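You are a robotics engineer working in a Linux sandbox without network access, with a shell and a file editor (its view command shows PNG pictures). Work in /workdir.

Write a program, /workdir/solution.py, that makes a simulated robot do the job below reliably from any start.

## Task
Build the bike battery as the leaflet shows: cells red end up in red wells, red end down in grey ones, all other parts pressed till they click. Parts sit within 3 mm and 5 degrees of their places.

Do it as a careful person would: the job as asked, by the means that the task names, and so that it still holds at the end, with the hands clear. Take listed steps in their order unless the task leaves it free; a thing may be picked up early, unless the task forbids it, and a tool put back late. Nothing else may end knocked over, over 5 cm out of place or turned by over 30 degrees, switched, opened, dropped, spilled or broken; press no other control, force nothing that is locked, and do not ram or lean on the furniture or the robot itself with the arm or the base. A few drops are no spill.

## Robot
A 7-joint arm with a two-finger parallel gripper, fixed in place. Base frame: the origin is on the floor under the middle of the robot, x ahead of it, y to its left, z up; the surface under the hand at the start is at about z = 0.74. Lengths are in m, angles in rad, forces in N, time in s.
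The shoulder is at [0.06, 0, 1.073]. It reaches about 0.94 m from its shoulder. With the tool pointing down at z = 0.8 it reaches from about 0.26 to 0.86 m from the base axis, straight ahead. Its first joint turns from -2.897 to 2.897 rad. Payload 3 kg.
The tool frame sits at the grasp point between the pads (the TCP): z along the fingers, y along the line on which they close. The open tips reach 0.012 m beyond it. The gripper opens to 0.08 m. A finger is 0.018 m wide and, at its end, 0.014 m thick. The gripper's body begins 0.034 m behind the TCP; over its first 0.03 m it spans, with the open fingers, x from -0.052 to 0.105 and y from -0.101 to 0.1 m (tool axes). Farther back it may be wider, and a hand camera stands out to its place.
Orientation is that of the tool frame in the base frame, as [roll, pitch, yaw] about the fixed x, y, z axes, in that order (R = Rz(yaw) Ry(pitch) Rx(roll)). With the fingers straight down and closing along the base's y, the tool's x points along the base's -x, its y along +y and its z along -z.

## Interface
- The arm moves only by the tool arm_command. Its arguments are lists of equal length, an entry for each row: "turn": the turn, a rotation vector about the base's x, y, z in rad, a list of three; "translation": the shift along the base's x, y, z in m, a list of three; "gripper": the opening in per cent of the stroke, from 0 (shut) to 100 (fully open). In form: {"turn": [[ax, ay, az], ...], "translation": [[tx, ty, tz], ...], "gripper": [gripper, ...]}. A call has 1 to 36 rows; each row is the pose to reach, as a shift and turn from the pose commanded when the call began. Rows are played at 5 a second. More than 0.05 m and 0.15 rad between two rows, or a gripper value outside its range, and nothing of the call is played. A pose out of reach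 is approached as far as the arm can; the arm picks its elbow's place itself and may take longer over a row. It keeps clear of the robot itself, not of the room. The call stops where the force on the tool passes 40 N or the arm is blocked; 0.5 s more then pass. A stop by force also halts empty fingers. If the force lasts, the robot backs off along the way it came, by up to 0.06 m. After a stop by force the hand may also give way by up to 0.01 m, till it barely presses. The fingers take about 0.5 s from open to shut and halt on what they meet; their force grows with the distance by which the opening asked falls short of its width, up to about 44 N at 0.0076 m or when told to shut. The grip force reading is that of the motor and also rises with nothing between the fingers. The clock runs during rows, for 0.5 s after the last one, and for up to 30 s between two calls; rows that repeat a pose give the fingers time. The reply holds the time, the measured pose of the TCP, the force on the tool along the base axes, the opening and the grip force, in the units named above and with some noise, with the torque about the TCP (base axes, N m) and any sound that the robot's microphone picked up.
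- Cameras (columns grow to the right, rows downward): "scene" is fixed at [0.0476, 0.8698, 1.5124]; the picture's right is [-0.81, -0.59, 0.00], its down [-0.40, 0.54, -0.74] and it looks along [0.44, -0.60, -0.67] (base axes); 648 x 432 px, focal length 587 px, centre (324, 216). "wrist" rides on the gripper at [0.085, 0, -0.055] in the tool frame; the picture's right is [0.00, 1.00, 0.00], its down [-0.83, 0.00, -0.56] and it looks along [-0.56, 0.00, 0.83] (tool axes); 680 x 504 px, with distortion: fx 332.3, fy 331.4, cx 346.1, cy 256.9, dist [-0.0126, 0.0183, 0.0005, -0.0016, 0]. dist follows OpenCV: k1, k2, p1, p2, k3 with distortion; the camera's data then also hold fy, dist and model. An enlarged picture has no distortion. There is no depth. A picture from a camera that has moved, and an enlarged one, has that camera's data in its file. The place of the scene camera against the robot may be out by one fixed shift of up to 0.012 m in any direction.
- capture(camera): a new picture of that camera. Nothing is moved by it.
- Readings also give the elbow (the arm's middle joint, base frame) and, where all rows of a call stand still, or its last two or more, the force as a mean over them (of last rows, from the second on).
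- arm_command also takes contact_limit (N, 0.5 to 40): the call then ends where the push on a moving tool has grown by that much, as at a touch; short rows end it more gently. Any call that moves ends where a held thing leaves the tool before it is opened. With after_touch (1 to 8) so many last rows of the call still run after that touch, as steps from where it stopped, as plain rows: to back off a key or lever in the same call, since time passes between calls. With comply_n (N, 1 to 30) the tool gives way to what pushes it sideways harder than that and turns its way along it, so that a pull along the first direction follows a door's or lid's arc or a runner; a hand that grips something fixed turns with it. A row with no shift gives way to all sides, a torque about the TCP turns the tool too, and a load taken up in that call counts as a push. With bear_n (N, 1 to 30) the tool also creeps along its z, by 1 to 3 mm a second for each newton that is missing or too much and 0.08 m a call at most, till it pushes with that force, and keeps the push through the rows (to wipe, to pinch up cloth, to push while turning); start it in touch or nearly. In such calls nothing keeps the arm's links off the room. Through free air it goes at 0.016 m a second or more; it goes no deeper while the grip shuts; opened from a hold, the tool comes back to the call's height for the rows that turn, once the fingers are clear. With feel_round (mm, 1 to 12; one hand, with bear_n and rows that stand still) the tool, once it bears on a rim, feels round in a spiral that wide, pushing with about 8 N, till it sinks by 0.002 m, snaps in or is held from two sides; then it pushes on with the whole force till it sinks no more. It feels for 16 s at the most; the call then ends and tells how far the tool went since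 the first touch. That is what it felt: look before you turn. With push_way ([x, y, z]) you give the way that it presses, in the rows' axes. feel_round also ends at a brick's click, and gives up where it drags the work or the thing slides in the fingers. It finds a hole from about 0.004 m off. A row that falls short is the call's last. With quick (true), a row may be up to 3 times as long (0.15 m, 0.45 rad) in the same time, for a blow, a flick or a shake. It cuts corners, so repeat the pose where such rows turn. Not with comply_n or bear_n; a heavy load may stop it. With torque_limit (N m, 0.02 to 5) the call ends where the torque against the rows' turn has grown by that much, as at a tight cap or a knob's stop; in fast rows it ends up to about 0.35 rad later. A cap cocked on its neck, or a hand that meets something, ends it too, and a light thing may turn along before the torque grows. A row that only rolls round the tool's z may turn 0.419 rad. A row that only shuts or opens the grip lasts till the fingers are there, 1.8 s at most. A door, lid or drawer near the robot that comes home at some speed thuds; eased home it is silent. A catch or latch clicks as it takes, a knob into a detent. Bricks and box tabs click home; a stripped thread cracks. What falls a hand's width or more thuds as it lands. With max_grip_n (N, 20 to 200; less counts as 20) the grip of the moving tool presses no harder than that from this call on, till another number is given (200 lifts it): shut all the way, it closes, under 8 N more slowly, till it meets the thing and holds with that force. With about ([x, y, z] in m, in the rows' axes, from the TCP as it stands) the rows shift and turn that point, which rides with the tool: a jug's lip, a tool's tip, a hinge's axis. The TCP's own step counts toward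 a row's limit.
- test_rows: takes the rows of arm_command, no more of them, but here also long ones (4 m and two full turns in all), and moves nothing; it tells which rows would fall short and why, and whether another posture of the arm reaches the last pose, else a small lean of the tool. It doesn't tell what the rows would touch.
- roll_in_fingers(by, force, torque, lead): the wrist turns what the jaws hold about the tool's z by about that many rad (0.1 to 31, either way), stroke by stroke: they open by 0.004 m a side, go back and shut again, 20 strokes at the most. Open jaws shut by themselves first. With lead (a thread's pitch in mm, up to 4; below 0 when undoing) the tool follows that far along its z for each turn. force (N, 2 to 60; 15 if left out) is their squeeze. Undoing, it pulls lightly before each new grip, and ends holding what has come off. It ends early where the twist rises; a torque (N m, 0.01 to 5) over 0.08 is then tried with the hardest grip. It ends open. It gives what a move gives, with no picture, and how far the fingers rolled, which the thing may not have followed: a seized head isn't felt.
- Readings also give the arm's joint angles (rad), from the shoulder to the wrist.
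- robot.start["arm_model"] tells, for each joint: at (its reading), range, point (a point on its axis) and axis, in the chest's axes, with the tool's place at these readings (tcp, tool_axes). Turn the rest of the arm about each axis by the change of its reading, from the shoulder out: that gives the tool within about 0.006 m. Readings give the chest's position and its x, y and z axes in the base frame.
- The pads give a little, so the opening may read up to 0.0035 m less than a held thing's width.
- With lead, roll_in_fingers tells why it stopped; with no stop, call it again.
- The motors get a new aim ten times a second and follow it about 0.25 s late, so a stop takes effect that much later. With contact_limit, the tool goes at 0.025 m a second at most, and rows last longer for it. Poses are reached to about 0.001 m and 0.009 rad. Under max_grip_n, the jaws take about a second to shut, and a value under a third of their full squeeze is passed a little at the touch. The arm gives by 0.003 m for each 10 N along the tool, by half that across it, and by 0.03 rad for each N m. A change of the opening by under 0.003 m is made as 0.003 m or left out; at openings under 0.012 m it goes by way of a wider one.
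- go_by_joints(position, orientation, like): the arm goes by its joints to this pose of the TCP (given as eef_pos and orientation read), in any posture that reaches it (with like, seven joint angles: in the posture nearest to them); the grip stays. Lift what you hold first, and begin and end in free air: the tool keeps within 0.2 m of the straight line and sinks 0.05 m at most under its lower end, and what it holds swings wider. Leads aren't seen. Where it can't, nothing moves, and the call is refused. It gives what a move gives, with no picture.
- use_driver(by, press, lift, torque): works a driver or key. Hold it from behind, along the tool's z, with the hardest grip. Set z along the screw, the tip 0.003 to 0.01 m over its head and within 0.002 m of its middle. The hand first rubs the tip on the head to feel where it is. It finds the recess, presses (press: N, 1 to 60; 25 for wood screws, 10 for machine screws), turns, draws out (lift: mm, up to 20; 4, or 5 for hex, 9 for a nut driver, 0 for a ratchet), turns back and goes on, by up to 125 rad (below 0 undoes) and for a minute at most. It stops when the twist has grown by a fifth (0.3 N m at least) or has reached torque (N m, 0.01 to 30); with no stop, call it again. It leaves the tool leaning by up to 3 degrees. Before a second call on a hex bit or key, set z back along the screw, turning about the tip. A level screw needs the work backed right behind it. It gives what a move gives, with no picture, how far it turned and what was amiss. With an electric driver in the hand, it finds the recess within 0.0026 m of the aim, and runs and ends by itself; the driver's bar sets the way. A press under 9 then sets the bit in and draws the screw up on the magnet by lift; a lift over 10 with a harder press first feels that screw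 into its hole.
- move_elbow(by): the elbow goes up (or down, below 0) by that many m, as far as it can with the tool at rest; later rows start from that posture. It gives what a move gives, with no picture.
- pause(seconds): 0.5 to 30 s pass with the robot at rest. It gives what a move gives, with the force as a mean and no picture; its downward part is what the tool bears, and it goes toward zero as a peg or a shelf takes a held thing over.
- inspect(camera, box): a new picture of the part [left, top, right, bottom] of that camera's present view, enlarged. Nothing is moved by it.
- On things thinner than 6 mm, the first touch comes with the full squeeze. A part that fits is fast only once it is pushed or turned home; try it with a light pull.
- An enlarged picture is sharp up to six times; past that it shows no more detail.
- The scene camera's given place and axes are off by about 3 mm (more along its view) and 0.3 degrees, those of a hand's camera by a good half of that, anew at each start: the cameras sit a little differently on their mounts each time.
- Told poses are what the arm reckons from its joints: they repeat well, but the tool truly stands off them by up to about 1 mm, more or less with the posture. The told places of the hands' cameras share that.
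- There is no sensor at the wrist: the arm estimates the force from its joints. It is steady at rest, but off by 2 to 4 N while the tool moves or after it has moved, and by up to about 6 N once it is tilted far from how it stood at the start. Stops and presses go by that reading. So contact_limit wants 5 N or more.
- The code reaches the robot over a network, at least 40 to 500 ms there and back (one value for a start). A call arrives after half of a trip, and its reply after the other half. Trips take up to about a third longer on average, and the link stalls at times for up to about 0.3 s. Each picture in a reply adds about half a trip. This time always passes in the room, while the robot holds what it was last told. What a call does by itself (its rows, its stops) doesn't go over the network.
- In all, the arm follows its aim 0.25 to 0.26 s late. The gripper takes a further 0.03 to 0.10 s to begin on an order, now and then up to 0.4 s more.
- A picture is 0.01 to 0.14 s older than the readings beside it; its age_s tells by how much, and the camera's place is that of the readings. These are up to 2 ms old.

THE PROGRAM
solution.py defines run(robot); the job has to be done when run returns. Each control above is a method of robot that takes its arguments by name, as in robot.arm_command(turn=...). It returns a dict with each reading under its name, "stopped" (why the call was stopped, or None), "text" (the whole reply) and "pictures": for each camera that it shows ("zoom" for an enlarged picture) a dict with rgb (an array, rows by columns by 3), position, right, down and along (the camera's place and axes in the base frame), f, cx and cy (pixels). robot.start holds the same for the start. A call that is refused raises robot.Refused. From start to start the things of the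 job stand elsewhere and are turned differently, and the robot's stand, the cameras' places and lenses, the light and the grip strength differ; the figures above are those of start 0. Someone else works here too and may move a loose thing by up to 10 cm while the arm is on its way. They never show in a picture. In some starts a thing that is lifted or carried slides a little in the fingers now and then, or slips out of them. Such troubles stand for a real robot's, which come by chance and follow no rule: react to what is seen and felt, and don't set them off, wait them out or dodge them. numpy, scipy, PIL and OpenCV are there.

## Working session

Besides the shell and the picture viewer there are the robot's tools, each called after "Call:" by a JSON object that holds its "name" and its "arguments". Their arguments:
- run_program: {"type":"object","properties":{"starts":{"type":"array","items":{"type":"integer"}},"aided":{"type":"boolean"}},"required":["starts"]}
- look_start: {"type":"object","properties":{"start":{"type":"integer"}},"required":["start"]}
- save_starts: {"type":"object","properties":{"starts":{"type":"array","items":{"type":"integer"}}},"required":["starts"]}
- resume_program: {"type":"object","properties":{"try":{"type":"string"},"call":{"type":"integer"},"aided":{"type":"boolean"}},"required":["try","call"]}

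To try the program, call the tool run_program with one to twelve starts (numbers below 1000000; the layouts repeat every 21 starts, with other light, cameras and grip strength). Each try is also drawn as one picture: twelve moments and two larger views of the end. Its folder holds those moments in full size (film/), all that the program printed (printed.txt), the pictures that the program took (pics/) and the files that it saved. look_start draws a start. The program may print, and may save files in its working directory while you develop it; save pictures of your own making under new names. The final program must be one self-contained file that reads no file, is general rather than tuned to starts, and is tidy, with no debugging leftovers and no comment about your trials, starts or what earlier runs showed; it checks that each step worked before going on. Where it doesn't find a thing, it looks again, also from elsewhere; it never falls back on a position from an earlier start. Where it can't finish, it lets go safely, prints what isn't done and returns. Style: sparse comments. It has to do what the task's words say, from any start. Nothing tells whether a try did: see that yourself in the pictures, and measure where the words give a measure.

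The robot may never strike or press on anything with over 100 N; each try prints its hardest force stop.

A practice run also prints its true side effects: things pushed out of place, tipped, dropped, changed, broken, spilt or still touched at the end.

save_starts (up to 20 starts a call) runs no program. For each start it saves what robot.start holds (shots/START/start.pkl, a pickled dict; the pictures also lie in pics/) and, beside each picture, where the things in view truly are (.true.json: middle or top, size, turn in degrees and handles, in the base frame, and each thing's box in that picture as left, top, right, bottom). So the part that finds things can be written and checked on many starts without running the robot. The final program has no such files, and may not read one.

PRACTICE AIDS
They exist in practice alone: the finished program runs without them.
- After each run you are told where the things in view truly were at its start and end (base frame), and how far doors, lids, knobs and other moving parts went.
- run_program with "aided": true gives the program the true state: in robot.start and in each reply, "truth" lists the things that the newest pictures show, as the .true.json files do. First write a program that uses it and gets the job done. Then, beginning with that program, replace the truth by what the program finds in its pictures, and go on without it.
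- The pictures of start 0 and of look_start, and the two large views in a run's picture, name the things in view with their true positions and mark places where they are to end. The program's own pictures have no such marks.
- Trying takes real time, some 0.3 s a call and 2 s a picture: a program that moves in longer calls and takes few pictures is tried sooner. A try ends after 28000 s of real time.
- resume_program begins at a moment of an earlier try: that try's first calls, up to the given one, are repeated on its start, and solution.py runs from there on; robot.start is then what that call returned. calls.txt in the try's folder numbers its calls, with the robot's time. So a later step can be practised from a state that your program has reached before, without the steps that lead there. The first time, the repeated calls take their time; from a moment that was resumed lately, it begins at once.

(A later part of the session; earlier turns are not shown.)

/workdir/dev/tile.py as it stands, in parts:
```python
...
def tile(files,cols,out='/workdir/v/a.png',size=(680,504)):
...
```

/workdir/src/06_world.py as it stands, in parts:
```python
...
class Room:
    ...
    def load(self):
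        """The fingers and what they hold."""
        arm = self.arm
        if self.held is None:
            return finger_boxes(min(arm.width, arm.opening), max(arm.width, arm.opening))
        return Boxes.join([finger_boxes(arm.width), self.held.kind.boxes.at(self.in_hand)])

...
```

Call:
{"name": "run_program", "arguments": {"starts": [20,91,92,93,94,95]}}

```text
start 20: the program ran to its end; ended at 1137 s after 590 calls; force stops 0; side effects: none; picture: runs/048_start20/film.png
truly, at the start (base frame, m): battery cell middle [0.605, 0.64, 0.772], turned 104.0 degrees; battery cell middle [0.451, 0.707, 0.772], turned -102.0 degrees; battery cell middle [0.476, 0.578, 0.776], turned -16.0 degrees; battery cell middle [0.524, 0.578, 0.776], turned 21.0 degrees; battery cell middle [0.321, 0.445, 0.772], turned -26.0 degrees; battery cell middle [0.524, 0.53, 0.776], turned 95.0 degrees; battery cell middle [0.476, 0.482, 0.776], turned 132.0 degrees; battery cell middle [0.524, 0.482, 0.776], turned 169.0 degrees; battery cell middle [0.348, 0.394, 0.772], turned 26.0 degrees; battery cell middle [0.524, 0.434, 0.776], turned -117.0 degrees; cell bridge middle [0.651, -0.096, 0.751], turned 157.0 degrees; cell bridge middle [0.679, 0.165, 0.751], turned -11.0 degrees; cell bridge middle [0.528, -0.23, 0.751], turned -79.0 degrees; cell bridge middle [0.439, 0.01, 0.751], turned 118.0 degrees; cell bridge middle [0.557, -0.128, 0.751], turned 77.0 degrees; control board middle [0.657, 0.047, 0.776], turned -101.0 degrees
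truly, at the end (base frame, m): plug-in fuse middle [0.489, 0.127, 0.772], turned -89.0 degrees; battery hood middle [0.49, 0.23, 0.808], turned 90.0 degrees; battery base middle [0.49, 0.23, 0.762], turned -90.0 degrees; parts holder middle [0.651, 0.018, 0.751], turned -101.0 degrees; cell holder middle [0.5, 0.53, 0.752], turned -90.0 degrees; leaflet middle [0.854, 0.136, 0.873], turned -77.0 degrees
Setback: the fingers did not get to the cover.
The battery is built.

start 91: the program ran to its end; ended at 987 s after 578 calls; force stops 0; side effects: none; picture: runs/048_start91/film.png
truly, at the start (base frame, m): battery cell middle [0.499, 0.689, 0.772], turned 45.0 degrees; battery cell middle [0.547, 0.633, 0.772], turned 175.0 degrees; battery cell middle [0.572, 0.519, 0.776], turned -17.0 degrees; battery cell middle [0.62, 0.518, 0.776], turned 20.0 degrees; battery cell middle [0.521, 0.494, 0.772], turned -2.0 degrees; battery cell middle [0.619, 0.47, 0.776], turned 94.0 degrees; battery cell middle [0.57, 0.423, 0.776], turned 131.0 degrees; battery cell middle [0.618, 0.422, 0.776], turned 168.0 degrees; battery cell middle [0.513, 0.151, 0.772], turned 129.0 degrees; battery cell middle [0.617, 0.374, 0.776], turned -118.0 degrees; cell bridge middle [0.459, -0.004, 0.751], turned -17.0 degrees; cell bridge middle [0.767, 0.166, 0.751], turned 86.0 degrees; cell bridge middle [0.625, -0.17, 0.751], turned 10.0 degrees; cell bridge middle [0.794, -0.054, 0.751], turned -152.0 degrees; cell bridge middle [0.469, -0.272, 0.751], turned -87.0 degrees; control board middle [0.587, -0.009, 0.776], turned -92.0 degrees
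truly, at the end (base frame, m): plug-in fuse middle [0.589, 0.076, 0.773], turned -90.0 degrees; socket cap middle [0.59, 0.282, 0.763], turned 61.0 degrees; battery hood middle [0.59, 0.179, 0.808], turned -90.0 degrees; battery base middle [0.59, 0.179, 0.762], turned -90.0 degrees; parts holder middle [0.586, -0.039, 0.751], turned -92.0 degrees; cell holder middle [0.595, 0.471, 0.752], turned -91.0 degrees; leaflet middle [0.961, 0.252, 0.873], turned -82.0 degrees
Setback: the bridge is not where it was.
The battery is built.

start 92: the program ran to its end; ended at 883 s after 550 calls; force stops 1, the hardest at 40 N; side effects: none; picture: runs/048_start92/film.png
truly, at the start (base frame, m): battery cell middle [0.052, 0.754, 0.772], turned -114.0 degrees; battery cell middle [0.131, 0.844, 0.772], turned -82.0 degrees; battery cell middle [0.175, 0.71, 0.776], turned 29.0 degrees; battery cell middle [0.209, 0.744, 0.776], turned 66.0 degrees; battery cell middle [0.115, 0.632, 0.772], turned -101.0 degrees; battery cell middle [0.243, 0.71, 0.776], turned 140.0 degrees; battery cell middle [0.243, 0.642, 0.776], turned 177.0 degrees; battery cell middle [0.277, 0.676, 0.776], turned -146.0 degrees; battery cell middle [0.278, 0.492, 0.749], turned 139.0 degrees; battery cell middle [0.311, 0.642, 0.776], turned -72.0 degrees; cell bridge middle [0.279, 0.436, 0.751], turned 107.0 degrees; cell bridge middle [0.617, 0.26, 0.751], turned -121.0 degrees; cell bridge middle [0.55, 0.193, 0.751], turned -163.0 degrees; cell bridge middle [0.579, 0.337, 0.751], turned 99.0 degrees; cell bridge middle [0.695, 0.23, 0.751], turned 149.0 degrees; control board middle [0.647, 0.404, 0.776], turned -40.0 degrees
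truly, at the end (base frame, m): plug-in fuse middle [0.505, 0.401, 0.772], turned -45.0 degrees; battery hood middle [0.432, 0.473, 0.808], turned 135.0 degrees; battery base middle [0.432, 0.473, 0.762], turned -45.0 degrees; parts holder middle [0.67, 0.384, 0.751], turned -40.0 degrees; cell holder middle [0.226, 0.693, 0.752], turned -45.0 degrees; leaflet middle [0.758, 0.646, 0.873], turned -56.0 degrees
The battery is built.

start 93: the program ran to its end; ended at 1027 s after 572 calls; force stops 0; side effects: none; picture: runs/048_start93/film.png
truly, at the start (base frame, m): battery cell middle [0.045, 0.524, 0.772], turned 30.0 degrees; battery cell middle [0.194, 0.76, 0.772], turned 146.0 degrees; battery cell middle [0.093, 0.63, 0.776], turned 30.0 degrees; battery cell middle [0.126, 0.665, 0.776], turned 67.0 degrees; battery cell middle [0.127, 0.597, 0.776], turned 104.0 degrees; battery cell middle [0.161, 0.632, 0.776], turned 141.0 degrees; battery cell middle [0.162, 0.564, 0.776], turned 178.0 degrees; battery cell middle [0.195, 0.599, 0.776], turned -145.0 degrees; battery cell middle [0.236, 0.409, 0.772], turned 73.0 degrees; battery cell middle [0.23, 0.565, 0.776], turned -71.0 degrees; cell bridge middle [0.571, 0.018, 0.751], turned 127.0 degrees; cell bridge middle [0.335, 0.265, 0.751], turned -109.0 degrees; cell bridge middle [0.547, 0.448, 0.751], turned 137.0 degrees; cell bridge middle [0.573, 0.144, 0.751], turned -24.0 degrees; cell bridge middle [0.669, 0.264, 0.751], turned 178.0 degrees; control board middle [0.587, 0.402, 0.776], turned -44.0 degrees
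truly, at the end (base frame, m): plug-in fuse middle [0.434, 0.331, 0.772], turned -45.0 degrees; battery hood middle [0.361, 0.403, 0.808], turned -45.0 degrees; battery base middle [0.361, 0.403, 0.762], turned -45.0 degrees; parts holder middle [0.608, 0.381, 0.751], turned -44.0 degrees; cell holder middle [0.144, 0.615, 0.752], turned -44.0 degrees; leaflet middle [0.651, 0.62, 0.873], turned -38.0 degrees
Setback: no way to a pose was found.
The battery is built.

start 94: the program ran to its end; ended at 853 s after 539 calls; force stops 0; side effects: none; picture: runs/048_start94/film.png
truly, at the start (base frame, m): battery cell middle [-0.005, 0.626, 0.772], turned -168.0 degrees; battery cell middle [0.156, 0.835, 0.772], turned -151.0 degrees; battery cell middle [0.072, 0.699, 0.776], turned 28.0 degrees; battery cell middle [0.107, 0.732, 0.776], turned 65.0 degrees; battery cell middle [0.106, 0.664, 0.776], turned 102.0 degrees; battery cell middle [0.14, 0.697, 0.776], turned 139.0 degrees; battery cell middle [0.139, 0.63, 0.776], turned 176.0 degrees; battery cell middle [0.174, 0.663, 0.776], turned -147.0 degrees; battery cell middle [0.233, 0.409, 0.772], turned 130.0 degrees; battery cell middle [0.207, 0.628, 0.776], turned -73.0 degrees; cell bridge middle [0.716, 0.284, 0.751], turned 179.0 degrees; cell bridge middle [0.422, 0.599, 0.751], turned -12.0 degrees; cell bridge middle [0.461, 0.212, 0.751], turned -173.0 degrees; cell bridge middle [0.686, 0.199, 0.751], turned 49.0 degrees; cell bridge middle [0.366, 0.299, 0.751], turned 110.0 degrees; control board middle [0.556, 0.525, 0.776], turned -42.0 degrees
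truly, at the end (base frame, m): plug-in fuse middle [0.434, 0.4, 0.772], turned -45.0 degrees; socket cap middle [0.288, 0.546, 0.763], turned -151.0 degrees; battery hood middle [0.361, 0.473, 0.808], turned 135.0 degrees; battery base middle [0.361, 0.473, 0.762], turned -45.0 degrees; parts holder middle [0.578, 0.505, 0.751], turned -42.0 degrees; cell holder middle [0.123, 0.681, 0.752], turned -46.0 degrees; leaflet middle [0.59, 0.771, 0.873], turned -57.0 degrees
The battery is built.

start 95: the program ran to its end; ended at 1212 s after 733 calls; force stops 0; side effects: none; picture: runs/048_start95/film.png
truly, at the start (base frame, m): battery cell middle [0.505, 0.689, 0.772], turned 124.0 degrees; battery cell middle [0.706, 0.612, 0.772], turned -77.0 degrees; battery cell middle [0.576, 0.578, 0.776], turned -16.0 degrees; battery cell middle [0.624, 0.578, 0.776], turned 21.0 degrees; battery cell middle [0.526, 0.481, 0.772], turned -35.0 degrees; battery cell middle [0.624, 0.53, 0.776], turned 95.0 degrees; battery cell middle [0.576, 0.482, 0.776], turned 132.0 degrees; battery cell middle [0.781, 0.46, 0.772], turned -172.0 degrees; battery cell middle [0.49, 0.378, 0.772], turned 147.0 degrees; battery cell middle [0.624, 0.434, 0.776], turned -117.0 degrees; cell bridge middle [0.686, -0.121, 0.751], turned 98.0 degrees; cell bridge middle [0.48, 0.248, 0.751], turned 133.0 degrees; cell bridge middle [0.713, 0.141, 0.751], turned 0.0 degrees; cell bridge middle [0.592, -0.045, 0.751], turned -164.0 degrees; cell bridge middle [0.826, -0.119, 0.751], turned -135.0 degrees; control board middle [0.727, 0.043, 0.776], turned -82.0 degrees
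truly, at the end (base frame, m): plug-in fuse middle [0.591, 0.127, 0.772], turned -91.0 degrees; socket cap middle [0.59, 0.333, 0.763], turned -98.0 degrees; battery hood middle [0.59, 0.23, 0.808], turned -90.0 degrees; battery base middle [0.59, 0.23, 0.762], turned -90.0 degrees; parts holder middle [0.732, 0.014, 0.751], turned -82.0 degrees; cell holder middle [0.6, 0.531, 0.752], turned -90.0 degrees; leaflet middle [0.957, 0.312, 0.873], turned -89.0 degrees
Setback: the cell slipped out of the fingers.
Setback: the arm was stopped on its way (stopped in row 20: the held thing left the tool; the commanded pose is now the measured one).
Setback: the bridge is not where it was.
Setback: the arm was stopped on its way (stopped in row 5: the held thing left the tool; the commanded pose is now the measured one).
The battery is built.
```

```bash
cd /workdir && cmp solution.py runs/048_start20/solution.py && ls runs/048_start20 runs/048_start20/film && tail -5 runs/048_start20/calls.txt && cat runs/048_start20/printed.txt && cat dev/tile.py && ls runs/048_start20/pics | tail -8 && cat runs/048_start20/pics/$(ls runs/048_start20/pics | grep wrist.json | tail -1)
```

```text
runs/048_start20:
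calls.txt
film
film.png
pics
printed.txt
solution.py

runs/048_start20/film:
00_0s.png
01_39s.png
02_77s.png
03_153s.png
04_214s.png
05_297s.png
06_367s.png
07_509s.png
08_708s.png
09_872s.png
10_1024s.png
11_1137s.png
585 1130.2 s arm_command
586 1131.9 s arm_command
587 1133.5 s arm_command
588 1134.6 s arm_command
589 1136.4 s arm_command
Setback: the fingers did not get to the cover.
The battery is built.
import sys, cv2, numpy as np, os
def tile(files,cols,out='/workdir/v/a.png',size=(680,504)):
    ims=[]
    for f in files:
        im=cv2.imread(f) if isinstance(f,str) else f
        im=cv2.resize(im,size,interpolation=cv2.INTER_AREA if im.shape[1]>size[0] else cv2.INTER_CUBIC)
        if isinstance(f,str): cv2.putText(im,os.path.basename(f)[:-4],(4,16),0,0.55,(255,0,255),2)
        ims.append(im)
    while len(ims)%cols: ims.append(np.zeros_like(ims[0]))
    cv2.imwrite(out,np.vstack([np.hstack(ims[i:i+cols]) for i in range(0,len(ims),cols)]))
if __name__=='__main__':
    w=int(sys.argv[3])
    tile(sys.argv[4:],int(sys.argv[2]),'/workdir/v/'+sys.argv[1]+'.png',(w,w*504//680))
621_zoom.json
621_zoom.png
626_zoom.json
626_zoom.png
628_zoom.json
628_zoom.png
629_wrist.json
629_wrist.png
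{"position": [0.4905, 0.1438, 1.0041], "right": [-1.0, -0.006, -0.003], "down": [-0.0068, 0.8294, 0.5585], "along": [-0.0008, 0.5585, -0.8294], "f": 332.3, "cx": 346.1, "cy": 256.9, "fy": 331.4, "dist": [-0.0126, 0.0183, 0.0005, -0.0016, 0], "model": "radial", "age_s": 0.044}
```

View /workdir/runs/048_start20/film.png

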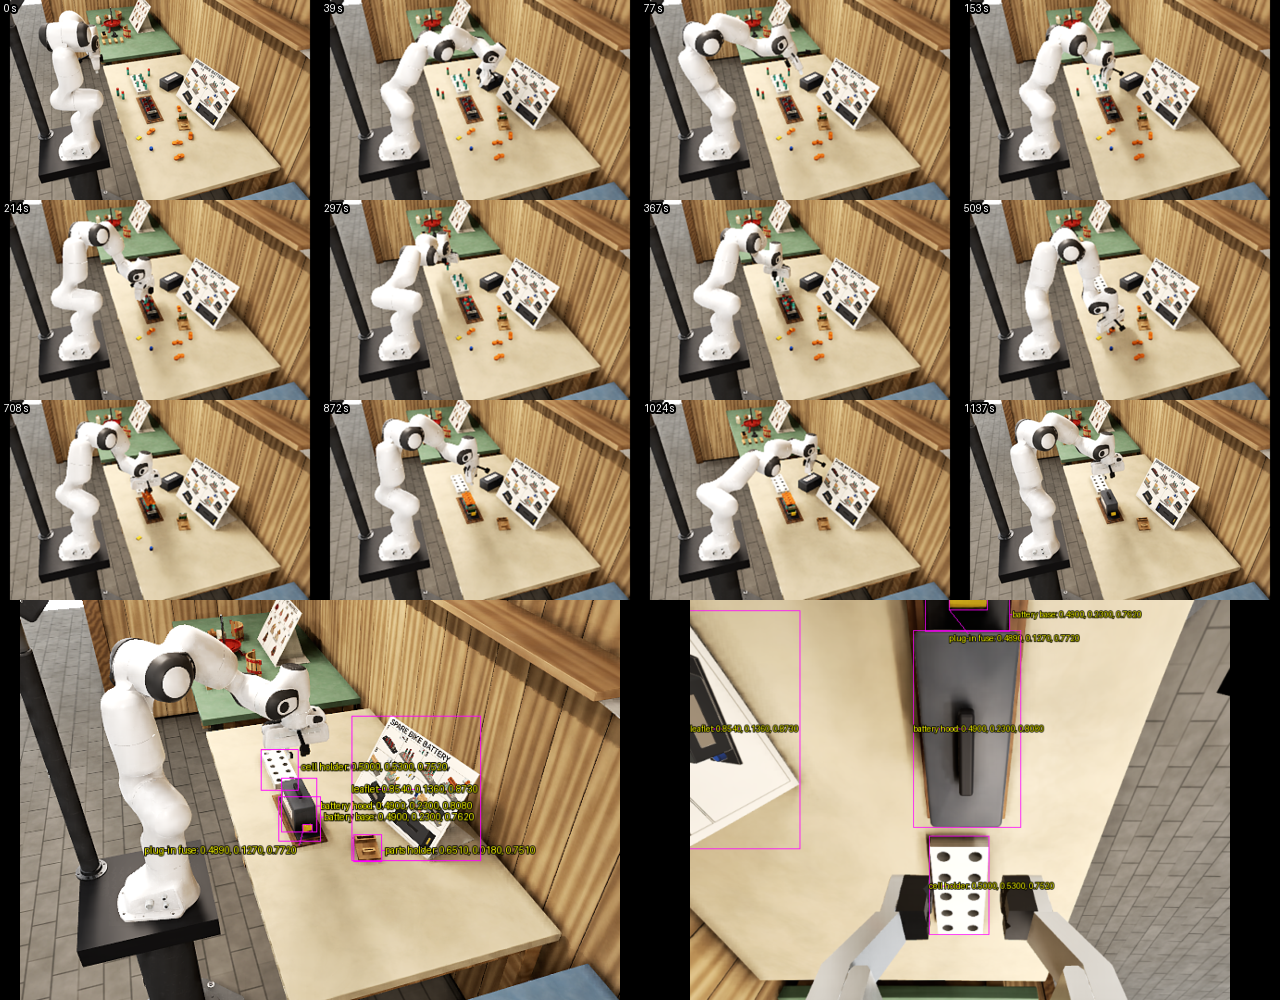

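```bash
cd /workdir && cat > dev/packs.py <<'E'
import sys,glob,json,os,cv2,numpy as np
sys.path.insert(0,'/workdir/dev'); from tile import tile
ims=[]
for d in sys.argv[1:]:
    F=sorted((f for f in glob.glob(d+'/pics/*.json') if 'true' not in f),key=lambda f:int(os.path.basename(f).split('_')[0]))
    ok=['wrist' in f and abs(json.load(open(f))['position'][2]-1.03)<0.008 for f in F]
    k=max(i for i in range(len(F)-1) if ok[i] and ok[i+1])
    for f in F[k:k+2]:
        im=cv2.imread(f[:-4]+'png')[140:345,190:500]; im=cv2.resize(im,(465,308),interpolation=cv2.INTER_CUBIC)
        cv2.putText(im,os.path.basename(d),(4,16),0,0.55,(255,0,255),2); ims.append(im)
tile(ims,4,size=(465,308))
E
python dev/packs.py runs/048_*
```

```text
(no output)
```

View /workdir/v/a.png

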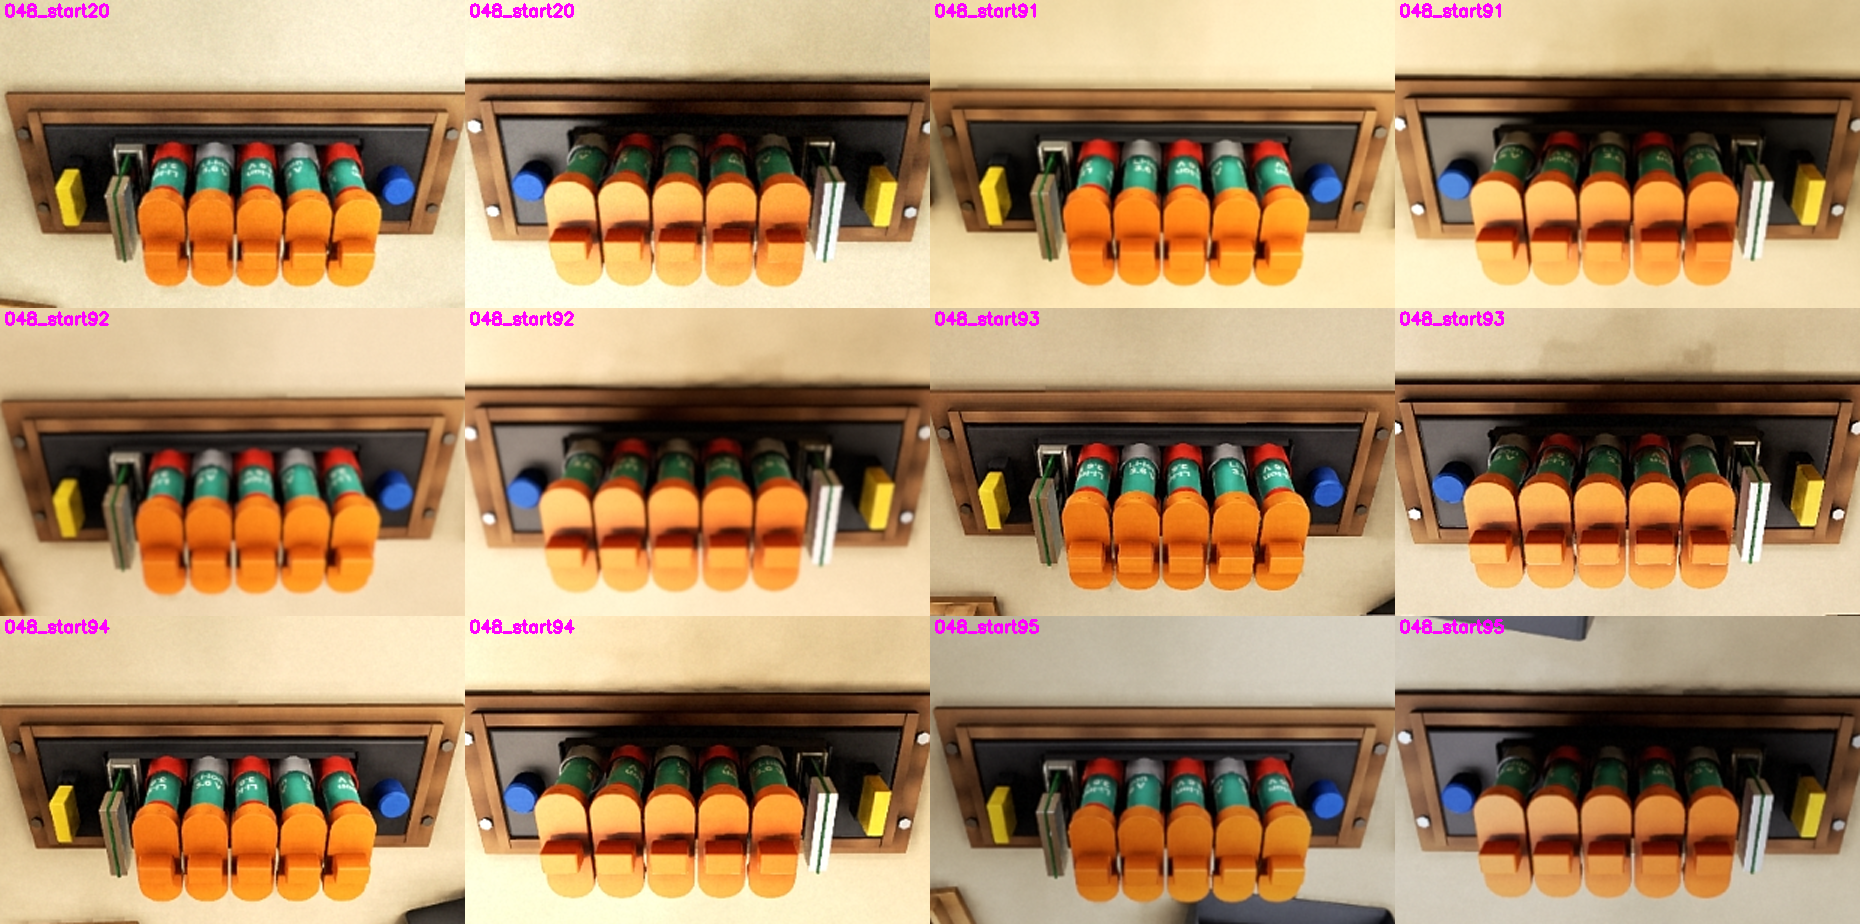

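Call:
{"name": "run_program", "arguments": {"starts": [96,97,98,99,100,101]}}

```text
start 96: the program ran to its end; ended at 877 s after 549 calls; force stops 0; side effects: none; picture: runs/049_start96/film.png
truly, at the start (base frame, m): battery cell middle [0.454, 0.485, 0.772], turned 81.0 degrees; battery cell middle [0.662, 0.484, 0.772], turned -68.0 degrees; battery cell middle [0.528, 0.376, 0.776], turned -13.0 degrees; battery cell middle [0.576, 0.379, 0.776], turned 24.0 degrees; battery cell middle [0.431, 0.233, 0.772], turned -139.0 degrees; battery cell middle [0.579, 0.331, 0.776], turned 98.0 degrees; battery cell middle [0.533, 0.28, 0.776], turned 135.0 degrees; battery cell middle [0.581, 0.283, 0.776], turned 172.0 degrees; battery cell middle [0.401, 0.086, 0.772], turned 73.0 degrees; battery cell middle [0.584, 0.235, 0.776], turned -114.0 degrees; cell bridge middle [0.44, -0.277, 0.751], turned 74.0 degrees; cell bridge middle [0.699, 0.083, 0.751], turned -46.0 degrees; cell bridge middle [0.416, 0.012, 0.751], turned -131.0 degrees; cell bridge middle [0.653, -0.301, 0.751], turned -101.0 degrees; cell bridge middle [0.439, -0.38, 0.751], turned 134.0 degrees; control board middle [0.632, -0.151, 0.776], turned -80.0 degrees
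truly, at the end (base frame, m): plug-in fuse middle [0.541, -0.073, 0.772], turned -90.0 degrees; socket cap middle [0.54, 0.133, 0.763], turned 160.0 degrees; battery hood middle [0.54, 0.03, 0.808], turned 90.0 degrees; battery base middle [0.54, 0.03, 0.762], turned -90.0 degrees; parts holder middle [0.637, -0.181, 0.751], turned -80.0 degrees; cell holder middle [0.555, 0.329, 0.752], turned -87.0 degrees; leaflet middle [0.903, -0.025, 0.873], turned -90.0 degrees
The battery is built.

start 97: the program ran to its end; ended at 843 s after 520 calls; force stops 0; side effects: none; picture: runs/049_start97/film.png
truly, at the start (base frame, m): battery cell middle [0.669, -0.483, 0.772], turned -15.0 degrees; battery cell middle [0.474, -0.758, 0.772], turned 146.0 degrees; battery cell middle [0.528, -0.526, 0.776], turned -106.0 degrees; battery cell middle [0.528, -0.574, 0.776], turned -69.0 degrees; battery cell middle [0.385, -0.455, 0.772], turned -110.0 degrees; battery cell middle [0.48, -0.574, 0.776], turned 5.0 degrees; battery cell middle [0.432, -0.526, 0.776], turned 42.0 degrees; battery cell middle [0.432, -0.574, 0.776], turned 79.0 degrees; battery cell middle [0.209, -0.397, 0.772], turned -169.0 degrees; battery cell middle [0.384, -0.574, 0.776], turned 153.0 degrees; cell bridge middle [-0.249, -0.586, 0.751], turned 73.0 degrees; cell bridge middle [0.13, -0.667, 0.751], turned -50.0 degrees; cell bridge middle [-0.011, -0.46, 0.751], turned 87.0 degrees; cell bridge middle [-0.194, -0.528, 0.751], turned 79.0 degrees; cell bridge middle [-0.278, -0.42, 0.751], turned -166.0 degrees; control board middle [-0.017, -0.653, 0.776], turned -178.0 degrees
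truly, at the end (base frame, m): plug-in fuse middle [0.078, -0.541, 0.772], turned 179.0 degrees; socket cap middle [0.284, -0.54, 0.763], turned 137.0 degrees; battery hood middle [0.181, -0.54, 0.808], turned 0.0 degrees; battery base middle [0.181, -0.54, 0.762], turned -180.0 degrees; parts holder middle [-0.047, -0.654, 0.751], turned -178.0 degrees; cell holder middle [0.48, -0.55, 0.752], turned 180.0 degrees; leaflet middle [0.11, -0.902, 0.873], turned -178.0 degrees
The battery is built.

start 98: the program ran to its end; ended at 914 s after 613 calls; force stops 0; side effects: none; picture: runs/049_start98/film.png
truly, at the start (base frame, m): battery cell middle [0.235, 0.806, 0.772], turned -63.0 degrees; battery cell middle [0.175, 0.778, 0.776], turned -8.0 degrees; battery cell middle [0.175, 0.71, 0.776], turned 29.0 degrees; battery cell middle [0.209, 0.744, 0.776], turned 66.0 degrees; battery cell middle [0.25, 0.5, 0.772], turned -72.0 degrees; battery cell middle [0.243, 0.71, 0.776], turned 140.0 degrees; battery cell middle [0.243, 0.642, 0.776], turned 177.0 degrees; battery cell middle [0.407, 0.725, 0.772], turned -138.0 degrees; battery cell middle [0.191, 0.609, 0.772], turned -25.0 degrees; battery cell middle [0.311, 0.642, 0.776], turned -72.0 degrees; cell bridge middle [0.486, 0.246, 0.751], turned -7.0 degrees; cell bridge middle [0.767, 0.41, 0.751], turned 129.0 degrees; cell bridge middle [0.79, 0.211, 0.751], turned -52.0 degrees; cell bridge middle [0.588, 0.304, 0.751], turned -148.0 degrees; cell bridge middle [0.704, 0.289, 0.751], turned 168.0 degrees; control board middle [0.64, 0.421, 0.776], turned -45.0 degrees
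truly, at the end (base frame, m): plug-in fuse middle [0.504, 0.401, 0.773], turned -46.0 degrees; battery hood middle [0.432, 0.474, 0.808], turned 135.0 degrees; battery base middle [0.432, 0.474, 0.762], turned -45.0 degrees; parts holder middle [0.661, 0.4, 0.751], turned -45.0 degrees; cell holder middle [0.226, 0.693, 0.752], turned -45.0 degrees; leaflet middle [0.745, 0.675, 0.873], turned -49.0 degrees
The battery is built.

start 99: the program ran to its end; ended at 993 s after 590 calls; force stops 0; side effects: none; picture: runs/049_start99/film.png
truly, at the start (base frame, m): battery cell middle [0.434, 0.501, 0.772], turned 143.0 degrees; battery cell middle [0.679, 0.491, 0.772], turned -107.0 degrees; battery cell middle [0.575, 0.543, 0.776], turned -16.0 degrees; battery cell middle [0.623, 0.543, 0.776], turned 21.0 degrees; battery cell middle [0.488, 0.404, 0.772], turned 13.0 degrees; battery cell middle [0.623, 0.495, 0.776], turned 95.0 degrees; battery cell middle [0.575, 0.447, 0.776], turned 132.0 degrees; battery cell middle [0.623, 0.447, 0.776], turned 169.0 degrees; battery cell middle [0.493, 0.247, 0.772], turned -27.0 degrees; battery cell middle [0.624, 0.399, 0.776], turned -117.0 degrees; cell bridge middle [0.433, 0.272, 0.751], turned -30.0 degrees; cell bridge middle [0.469, 0.161, 0.751], turned 59.0 degrees; cell bridge middle [0.724, -0.169, 0.751], turned 18.0 degrees; cell bridge middle [0.546, -0.318, 0.751], turned -61.0 degrees; cell bridge middle [0.489, 0.034, 0.751], turned -136.0 degrees; control board middle [0.718, 0.033, 0.776], turned -87.0 degrees
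truly, at the end (base frame, m): plug-in fuse middle [0.589, 0.077, 0.773], turned -91.0 degrees; socket cap middle [0.589, 0.283, 0.763], turned -52.0 degrees; battery hood middle [0.589, 0.18, 0.808], turned -90.0 degrees; battery base middle [0.589, 0.18, 0.762], turned -90.0 degrees; parts holder middle [0.719, 0.003, 0.751], turned -88.0 degrees; leaflet middle [0.91, 0.064, 0.873], turned -78.0 degrees; cell holder middle [0.599, 0.495, 0.752], turned -90.0 degrees
Setback: the cover is not where it was.
The battery is built.

start 100: the program ran to its end; ended at 1045 s after 590 calls; force stops 0; side effects: none; picture: runs/049_start100/film.png
truly, at the start (base frame, m): battery cell middle [0.479, 0.526, 0.772], turned 159.0 degrees; battery cell middle [0.767, 0.448, 0.772], turned 31.0 degrees; battery cell middle [0.559, 0.471, 0.776], turned -19.0 degrees; battery cell middle [0.607, 0.468, 0.776], turned 18.0 degrees; battery cell middle [0.497, 0.375, 0.772], turned 16.0 degrees; battery cell middle [0.604, 0.42, 0.776], turned 92.0 degrees; battery cell middle [0.553, 0.375, 0.776], turned 129.0 degrees; battery cell middle [0.601, 0.372, 0.776], turned 166.0 degrees; battery cell middle [0.421, 0.077, 0.772], turned 137.0 degrees; battery cell middle [0.598, 0.324, 0.776], turned -120.0 degrees; cell bridge middle [0.39, 0.008, 0.751], turned -147.0 degrees; cell bridge middle [0.536, -0.198, 0.751], turned -110.0 degrees; cell bridge middle [0.724, -0.304, 0.751], turned 63.0 degrees; cell bridge middle [0.416, -0.248, 0.751], turned -10.0 degrees; cell bridge middle [0.527, -0.279, 0.751], turned 173.0 degrees; control board middle [0.648, -0.122, 0.776], turned -90.0 degrees
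truly, at the end (base frame, m): plug-in fuse middle [0.541, -0.023, 0.772], turned -90.0 degrees; socket cap middle [0.54, 0.183, 0.763], turned -34.0 degrees; battery hood middle [0.54, 0.08, 0.808], turned 90.0 degrees; battery base middle [0.54, 0.08, 0.762], turned -90.0 degrees; parts holder middle [0.648, -0.152, 0.751], turned -90.0 degrees; leaflet middle [0.91, 0.152, 0.873], turned -85.0 degrees; cell holder middle [0.58, 0.422, 0.752], turned -93.0 degrees
Setback: the bridge is not where it was.
The battery is built.

start 101: the program ran to its end; ended at 1120 s after 670 calls; force stops 0; side effects: none; picture: runs/049_start101/film.png
truly, at the start (base frame, m): battery cell middle [0.458, 0.506, 0.772], turned -173.0 degrees; battery cell middle [0.735, 0.586, 0.772], turned 175.0 degrees; battery cell middle [0.576, 0.478, 0.776], turned -16.0 degrees; battery cell middle [0.624, 0.478, 0.776], turned 21.0 degrees; battery cell middle [0.519, 0.389, 0.772], turned -162.0 degrees; battery cell middle [0.624, 0.43, 0.776], turned 95.0 degrees; battery cell middle [0.576, 0.382, 0.776], turned 132.0 degrees; battery cell middle [0.624, 0.382, 0.776], turned 169.0 degrees; battery cell middle [0.607, 0.301, 0.766], turned 6.0 degrees; battery cell middle [0.624, 0.334, 0.776], turned -117.0 degrees; cell bridge middle [0.668, -0.203, 0.751], turned -150.0 degrees; cell bridge middle [0.807, -0.196, 0.751], turned -59.0 degrees; cell bridge middle [0.624, -0.11, 0.751], turned -66.0 degrees; cell bridge middle [0.466, -0.102, 0.751], turned -128.0 degrees; cell bridge middle [0.487, -0.185, 0.751], turned -153.0 degrees; control board middle [0.736, -0.065, 0.776], turned -94.0 degrees
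truly, at the end (base frame, m): plug-in fuse middle [0.589, 0.026, 0.773], turned -90.0 degrees; battery hood middle [0.59, 0.129, 0.808], turned 90.0 degrees; battery base middle [0.59, 0.129, 0.762], turned -90.0 degrees; parts holder middle [0.734, -0.095, 0.751], turned -94.0 degrees; leaflet middle [0.931, 0.216, 0.873], turned -91.0 degrees; cell holder middle [0.6, 0.429, 0.752], turned -90.0 degrees
Setback: the cell slipped out of the fingers.
Setback: the arm was stopped on its way (stopped in row 7: the held thing left the tool; the commanded pose is now the measured one).
Setback: something has been moved.
Setback: the cell is not where it was.
The battery is built.
```

```bash
cd /workdir && python dev/packs.py runs/049_* && python - <<'E'
import sys,glob,os,cv2
sys.path.insert(0,'/workdir/dev'); from tile import tile
ims=[]
for d in sorted(glob.glob('/workdir/runs/04[89]_*')):
    im=cv2.imread(sorted(glob.glob(d+'/film/*.png'))[-1]); cv2.putText(im,os.path.basename(d),(4,22),0,0.8,(255,0,255),2); ims.append(im)
tile(ims,4,'/workdir/v/b.png',size=(486,324))
E
cmp solution.py runs/049_start101/solution.py && echo same
```

```text
same
```

View /workdir/v/a.png

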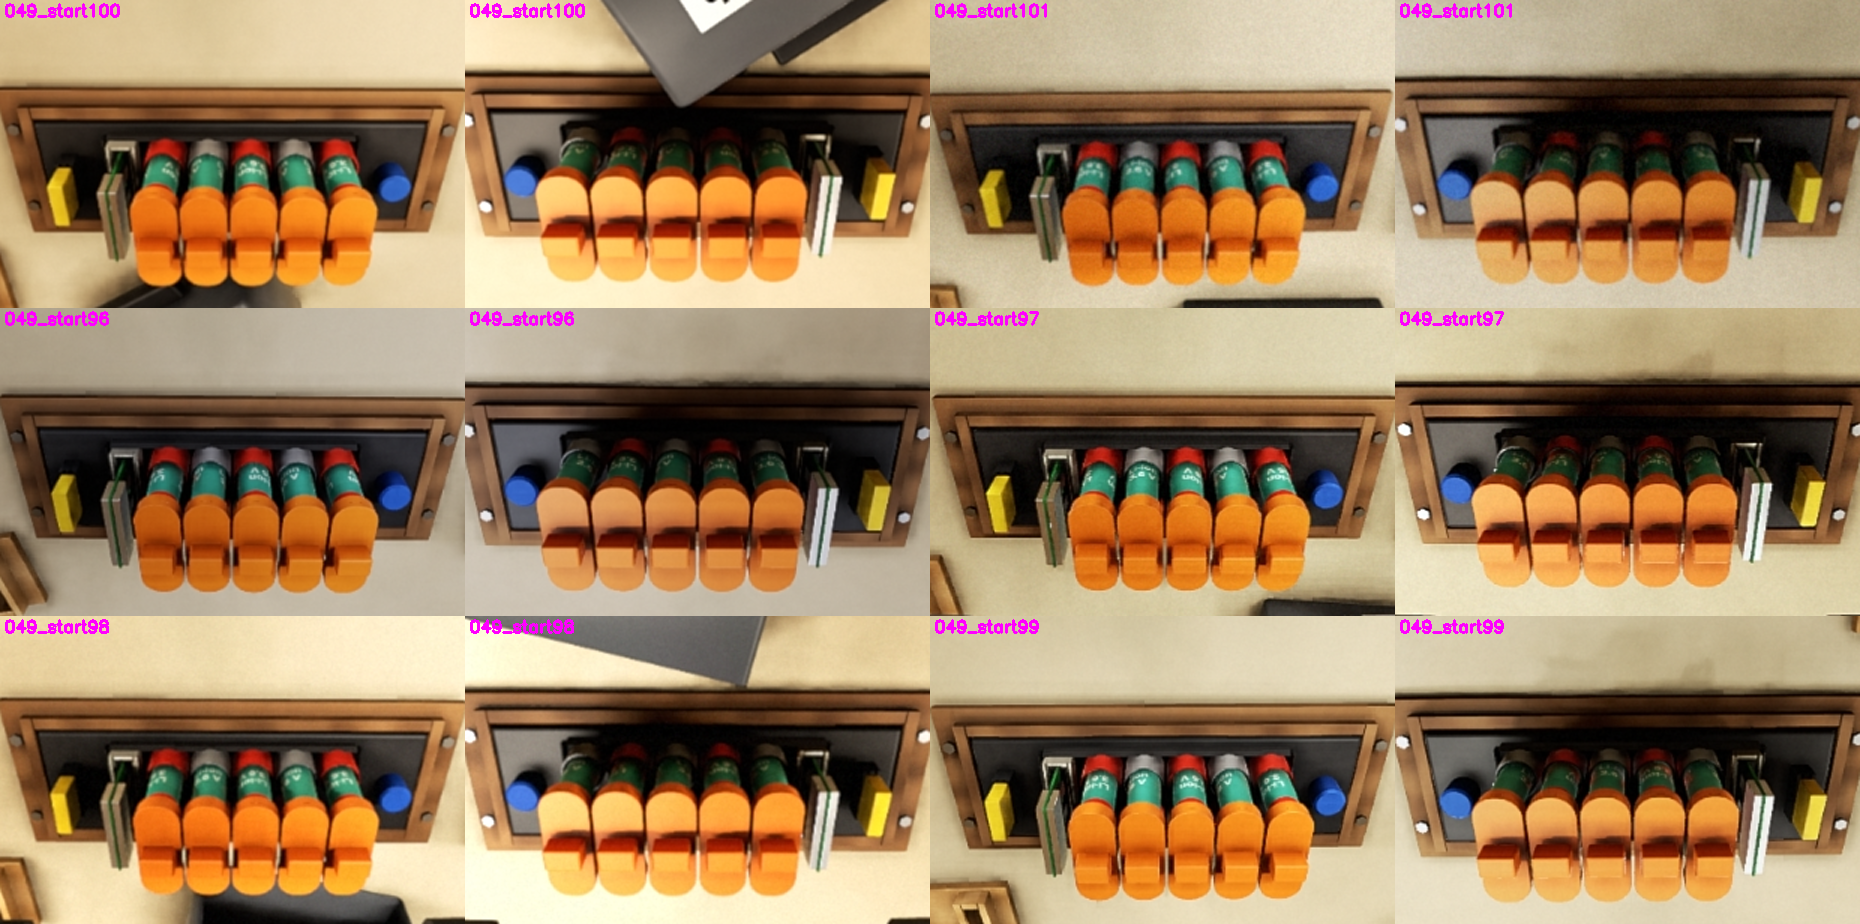

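View /workdir/v/b.png

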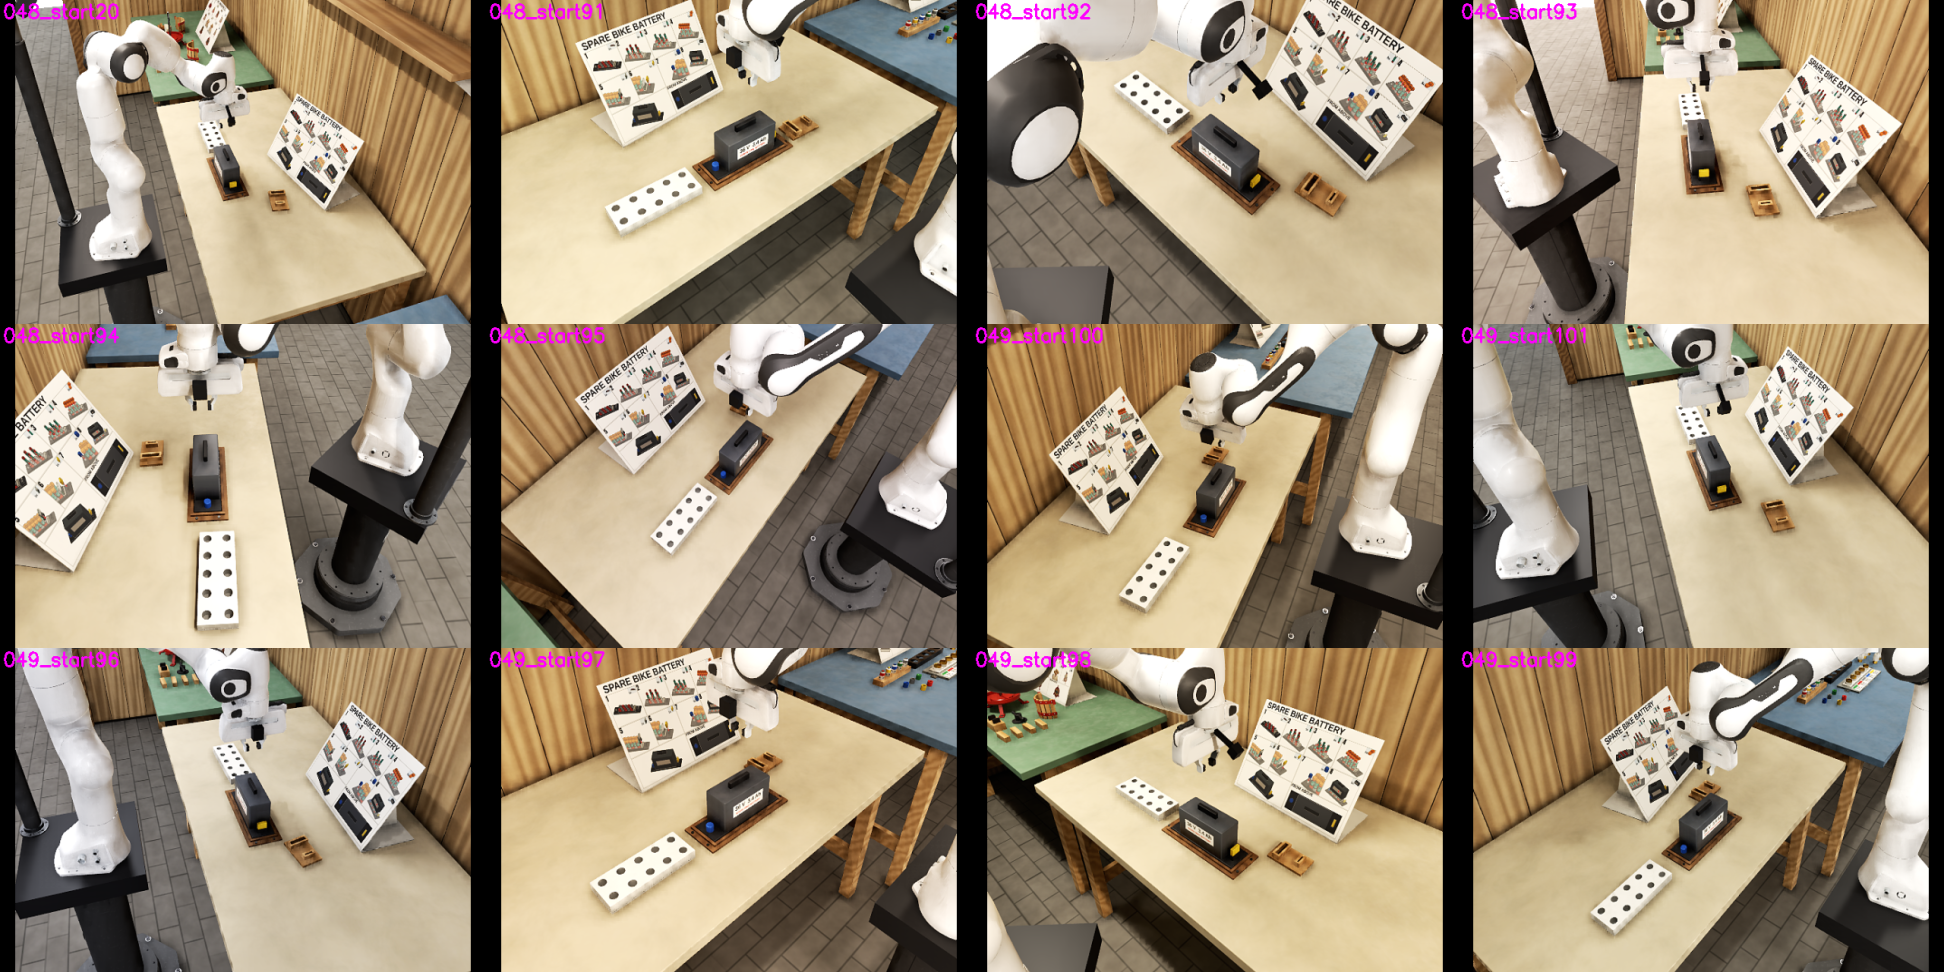

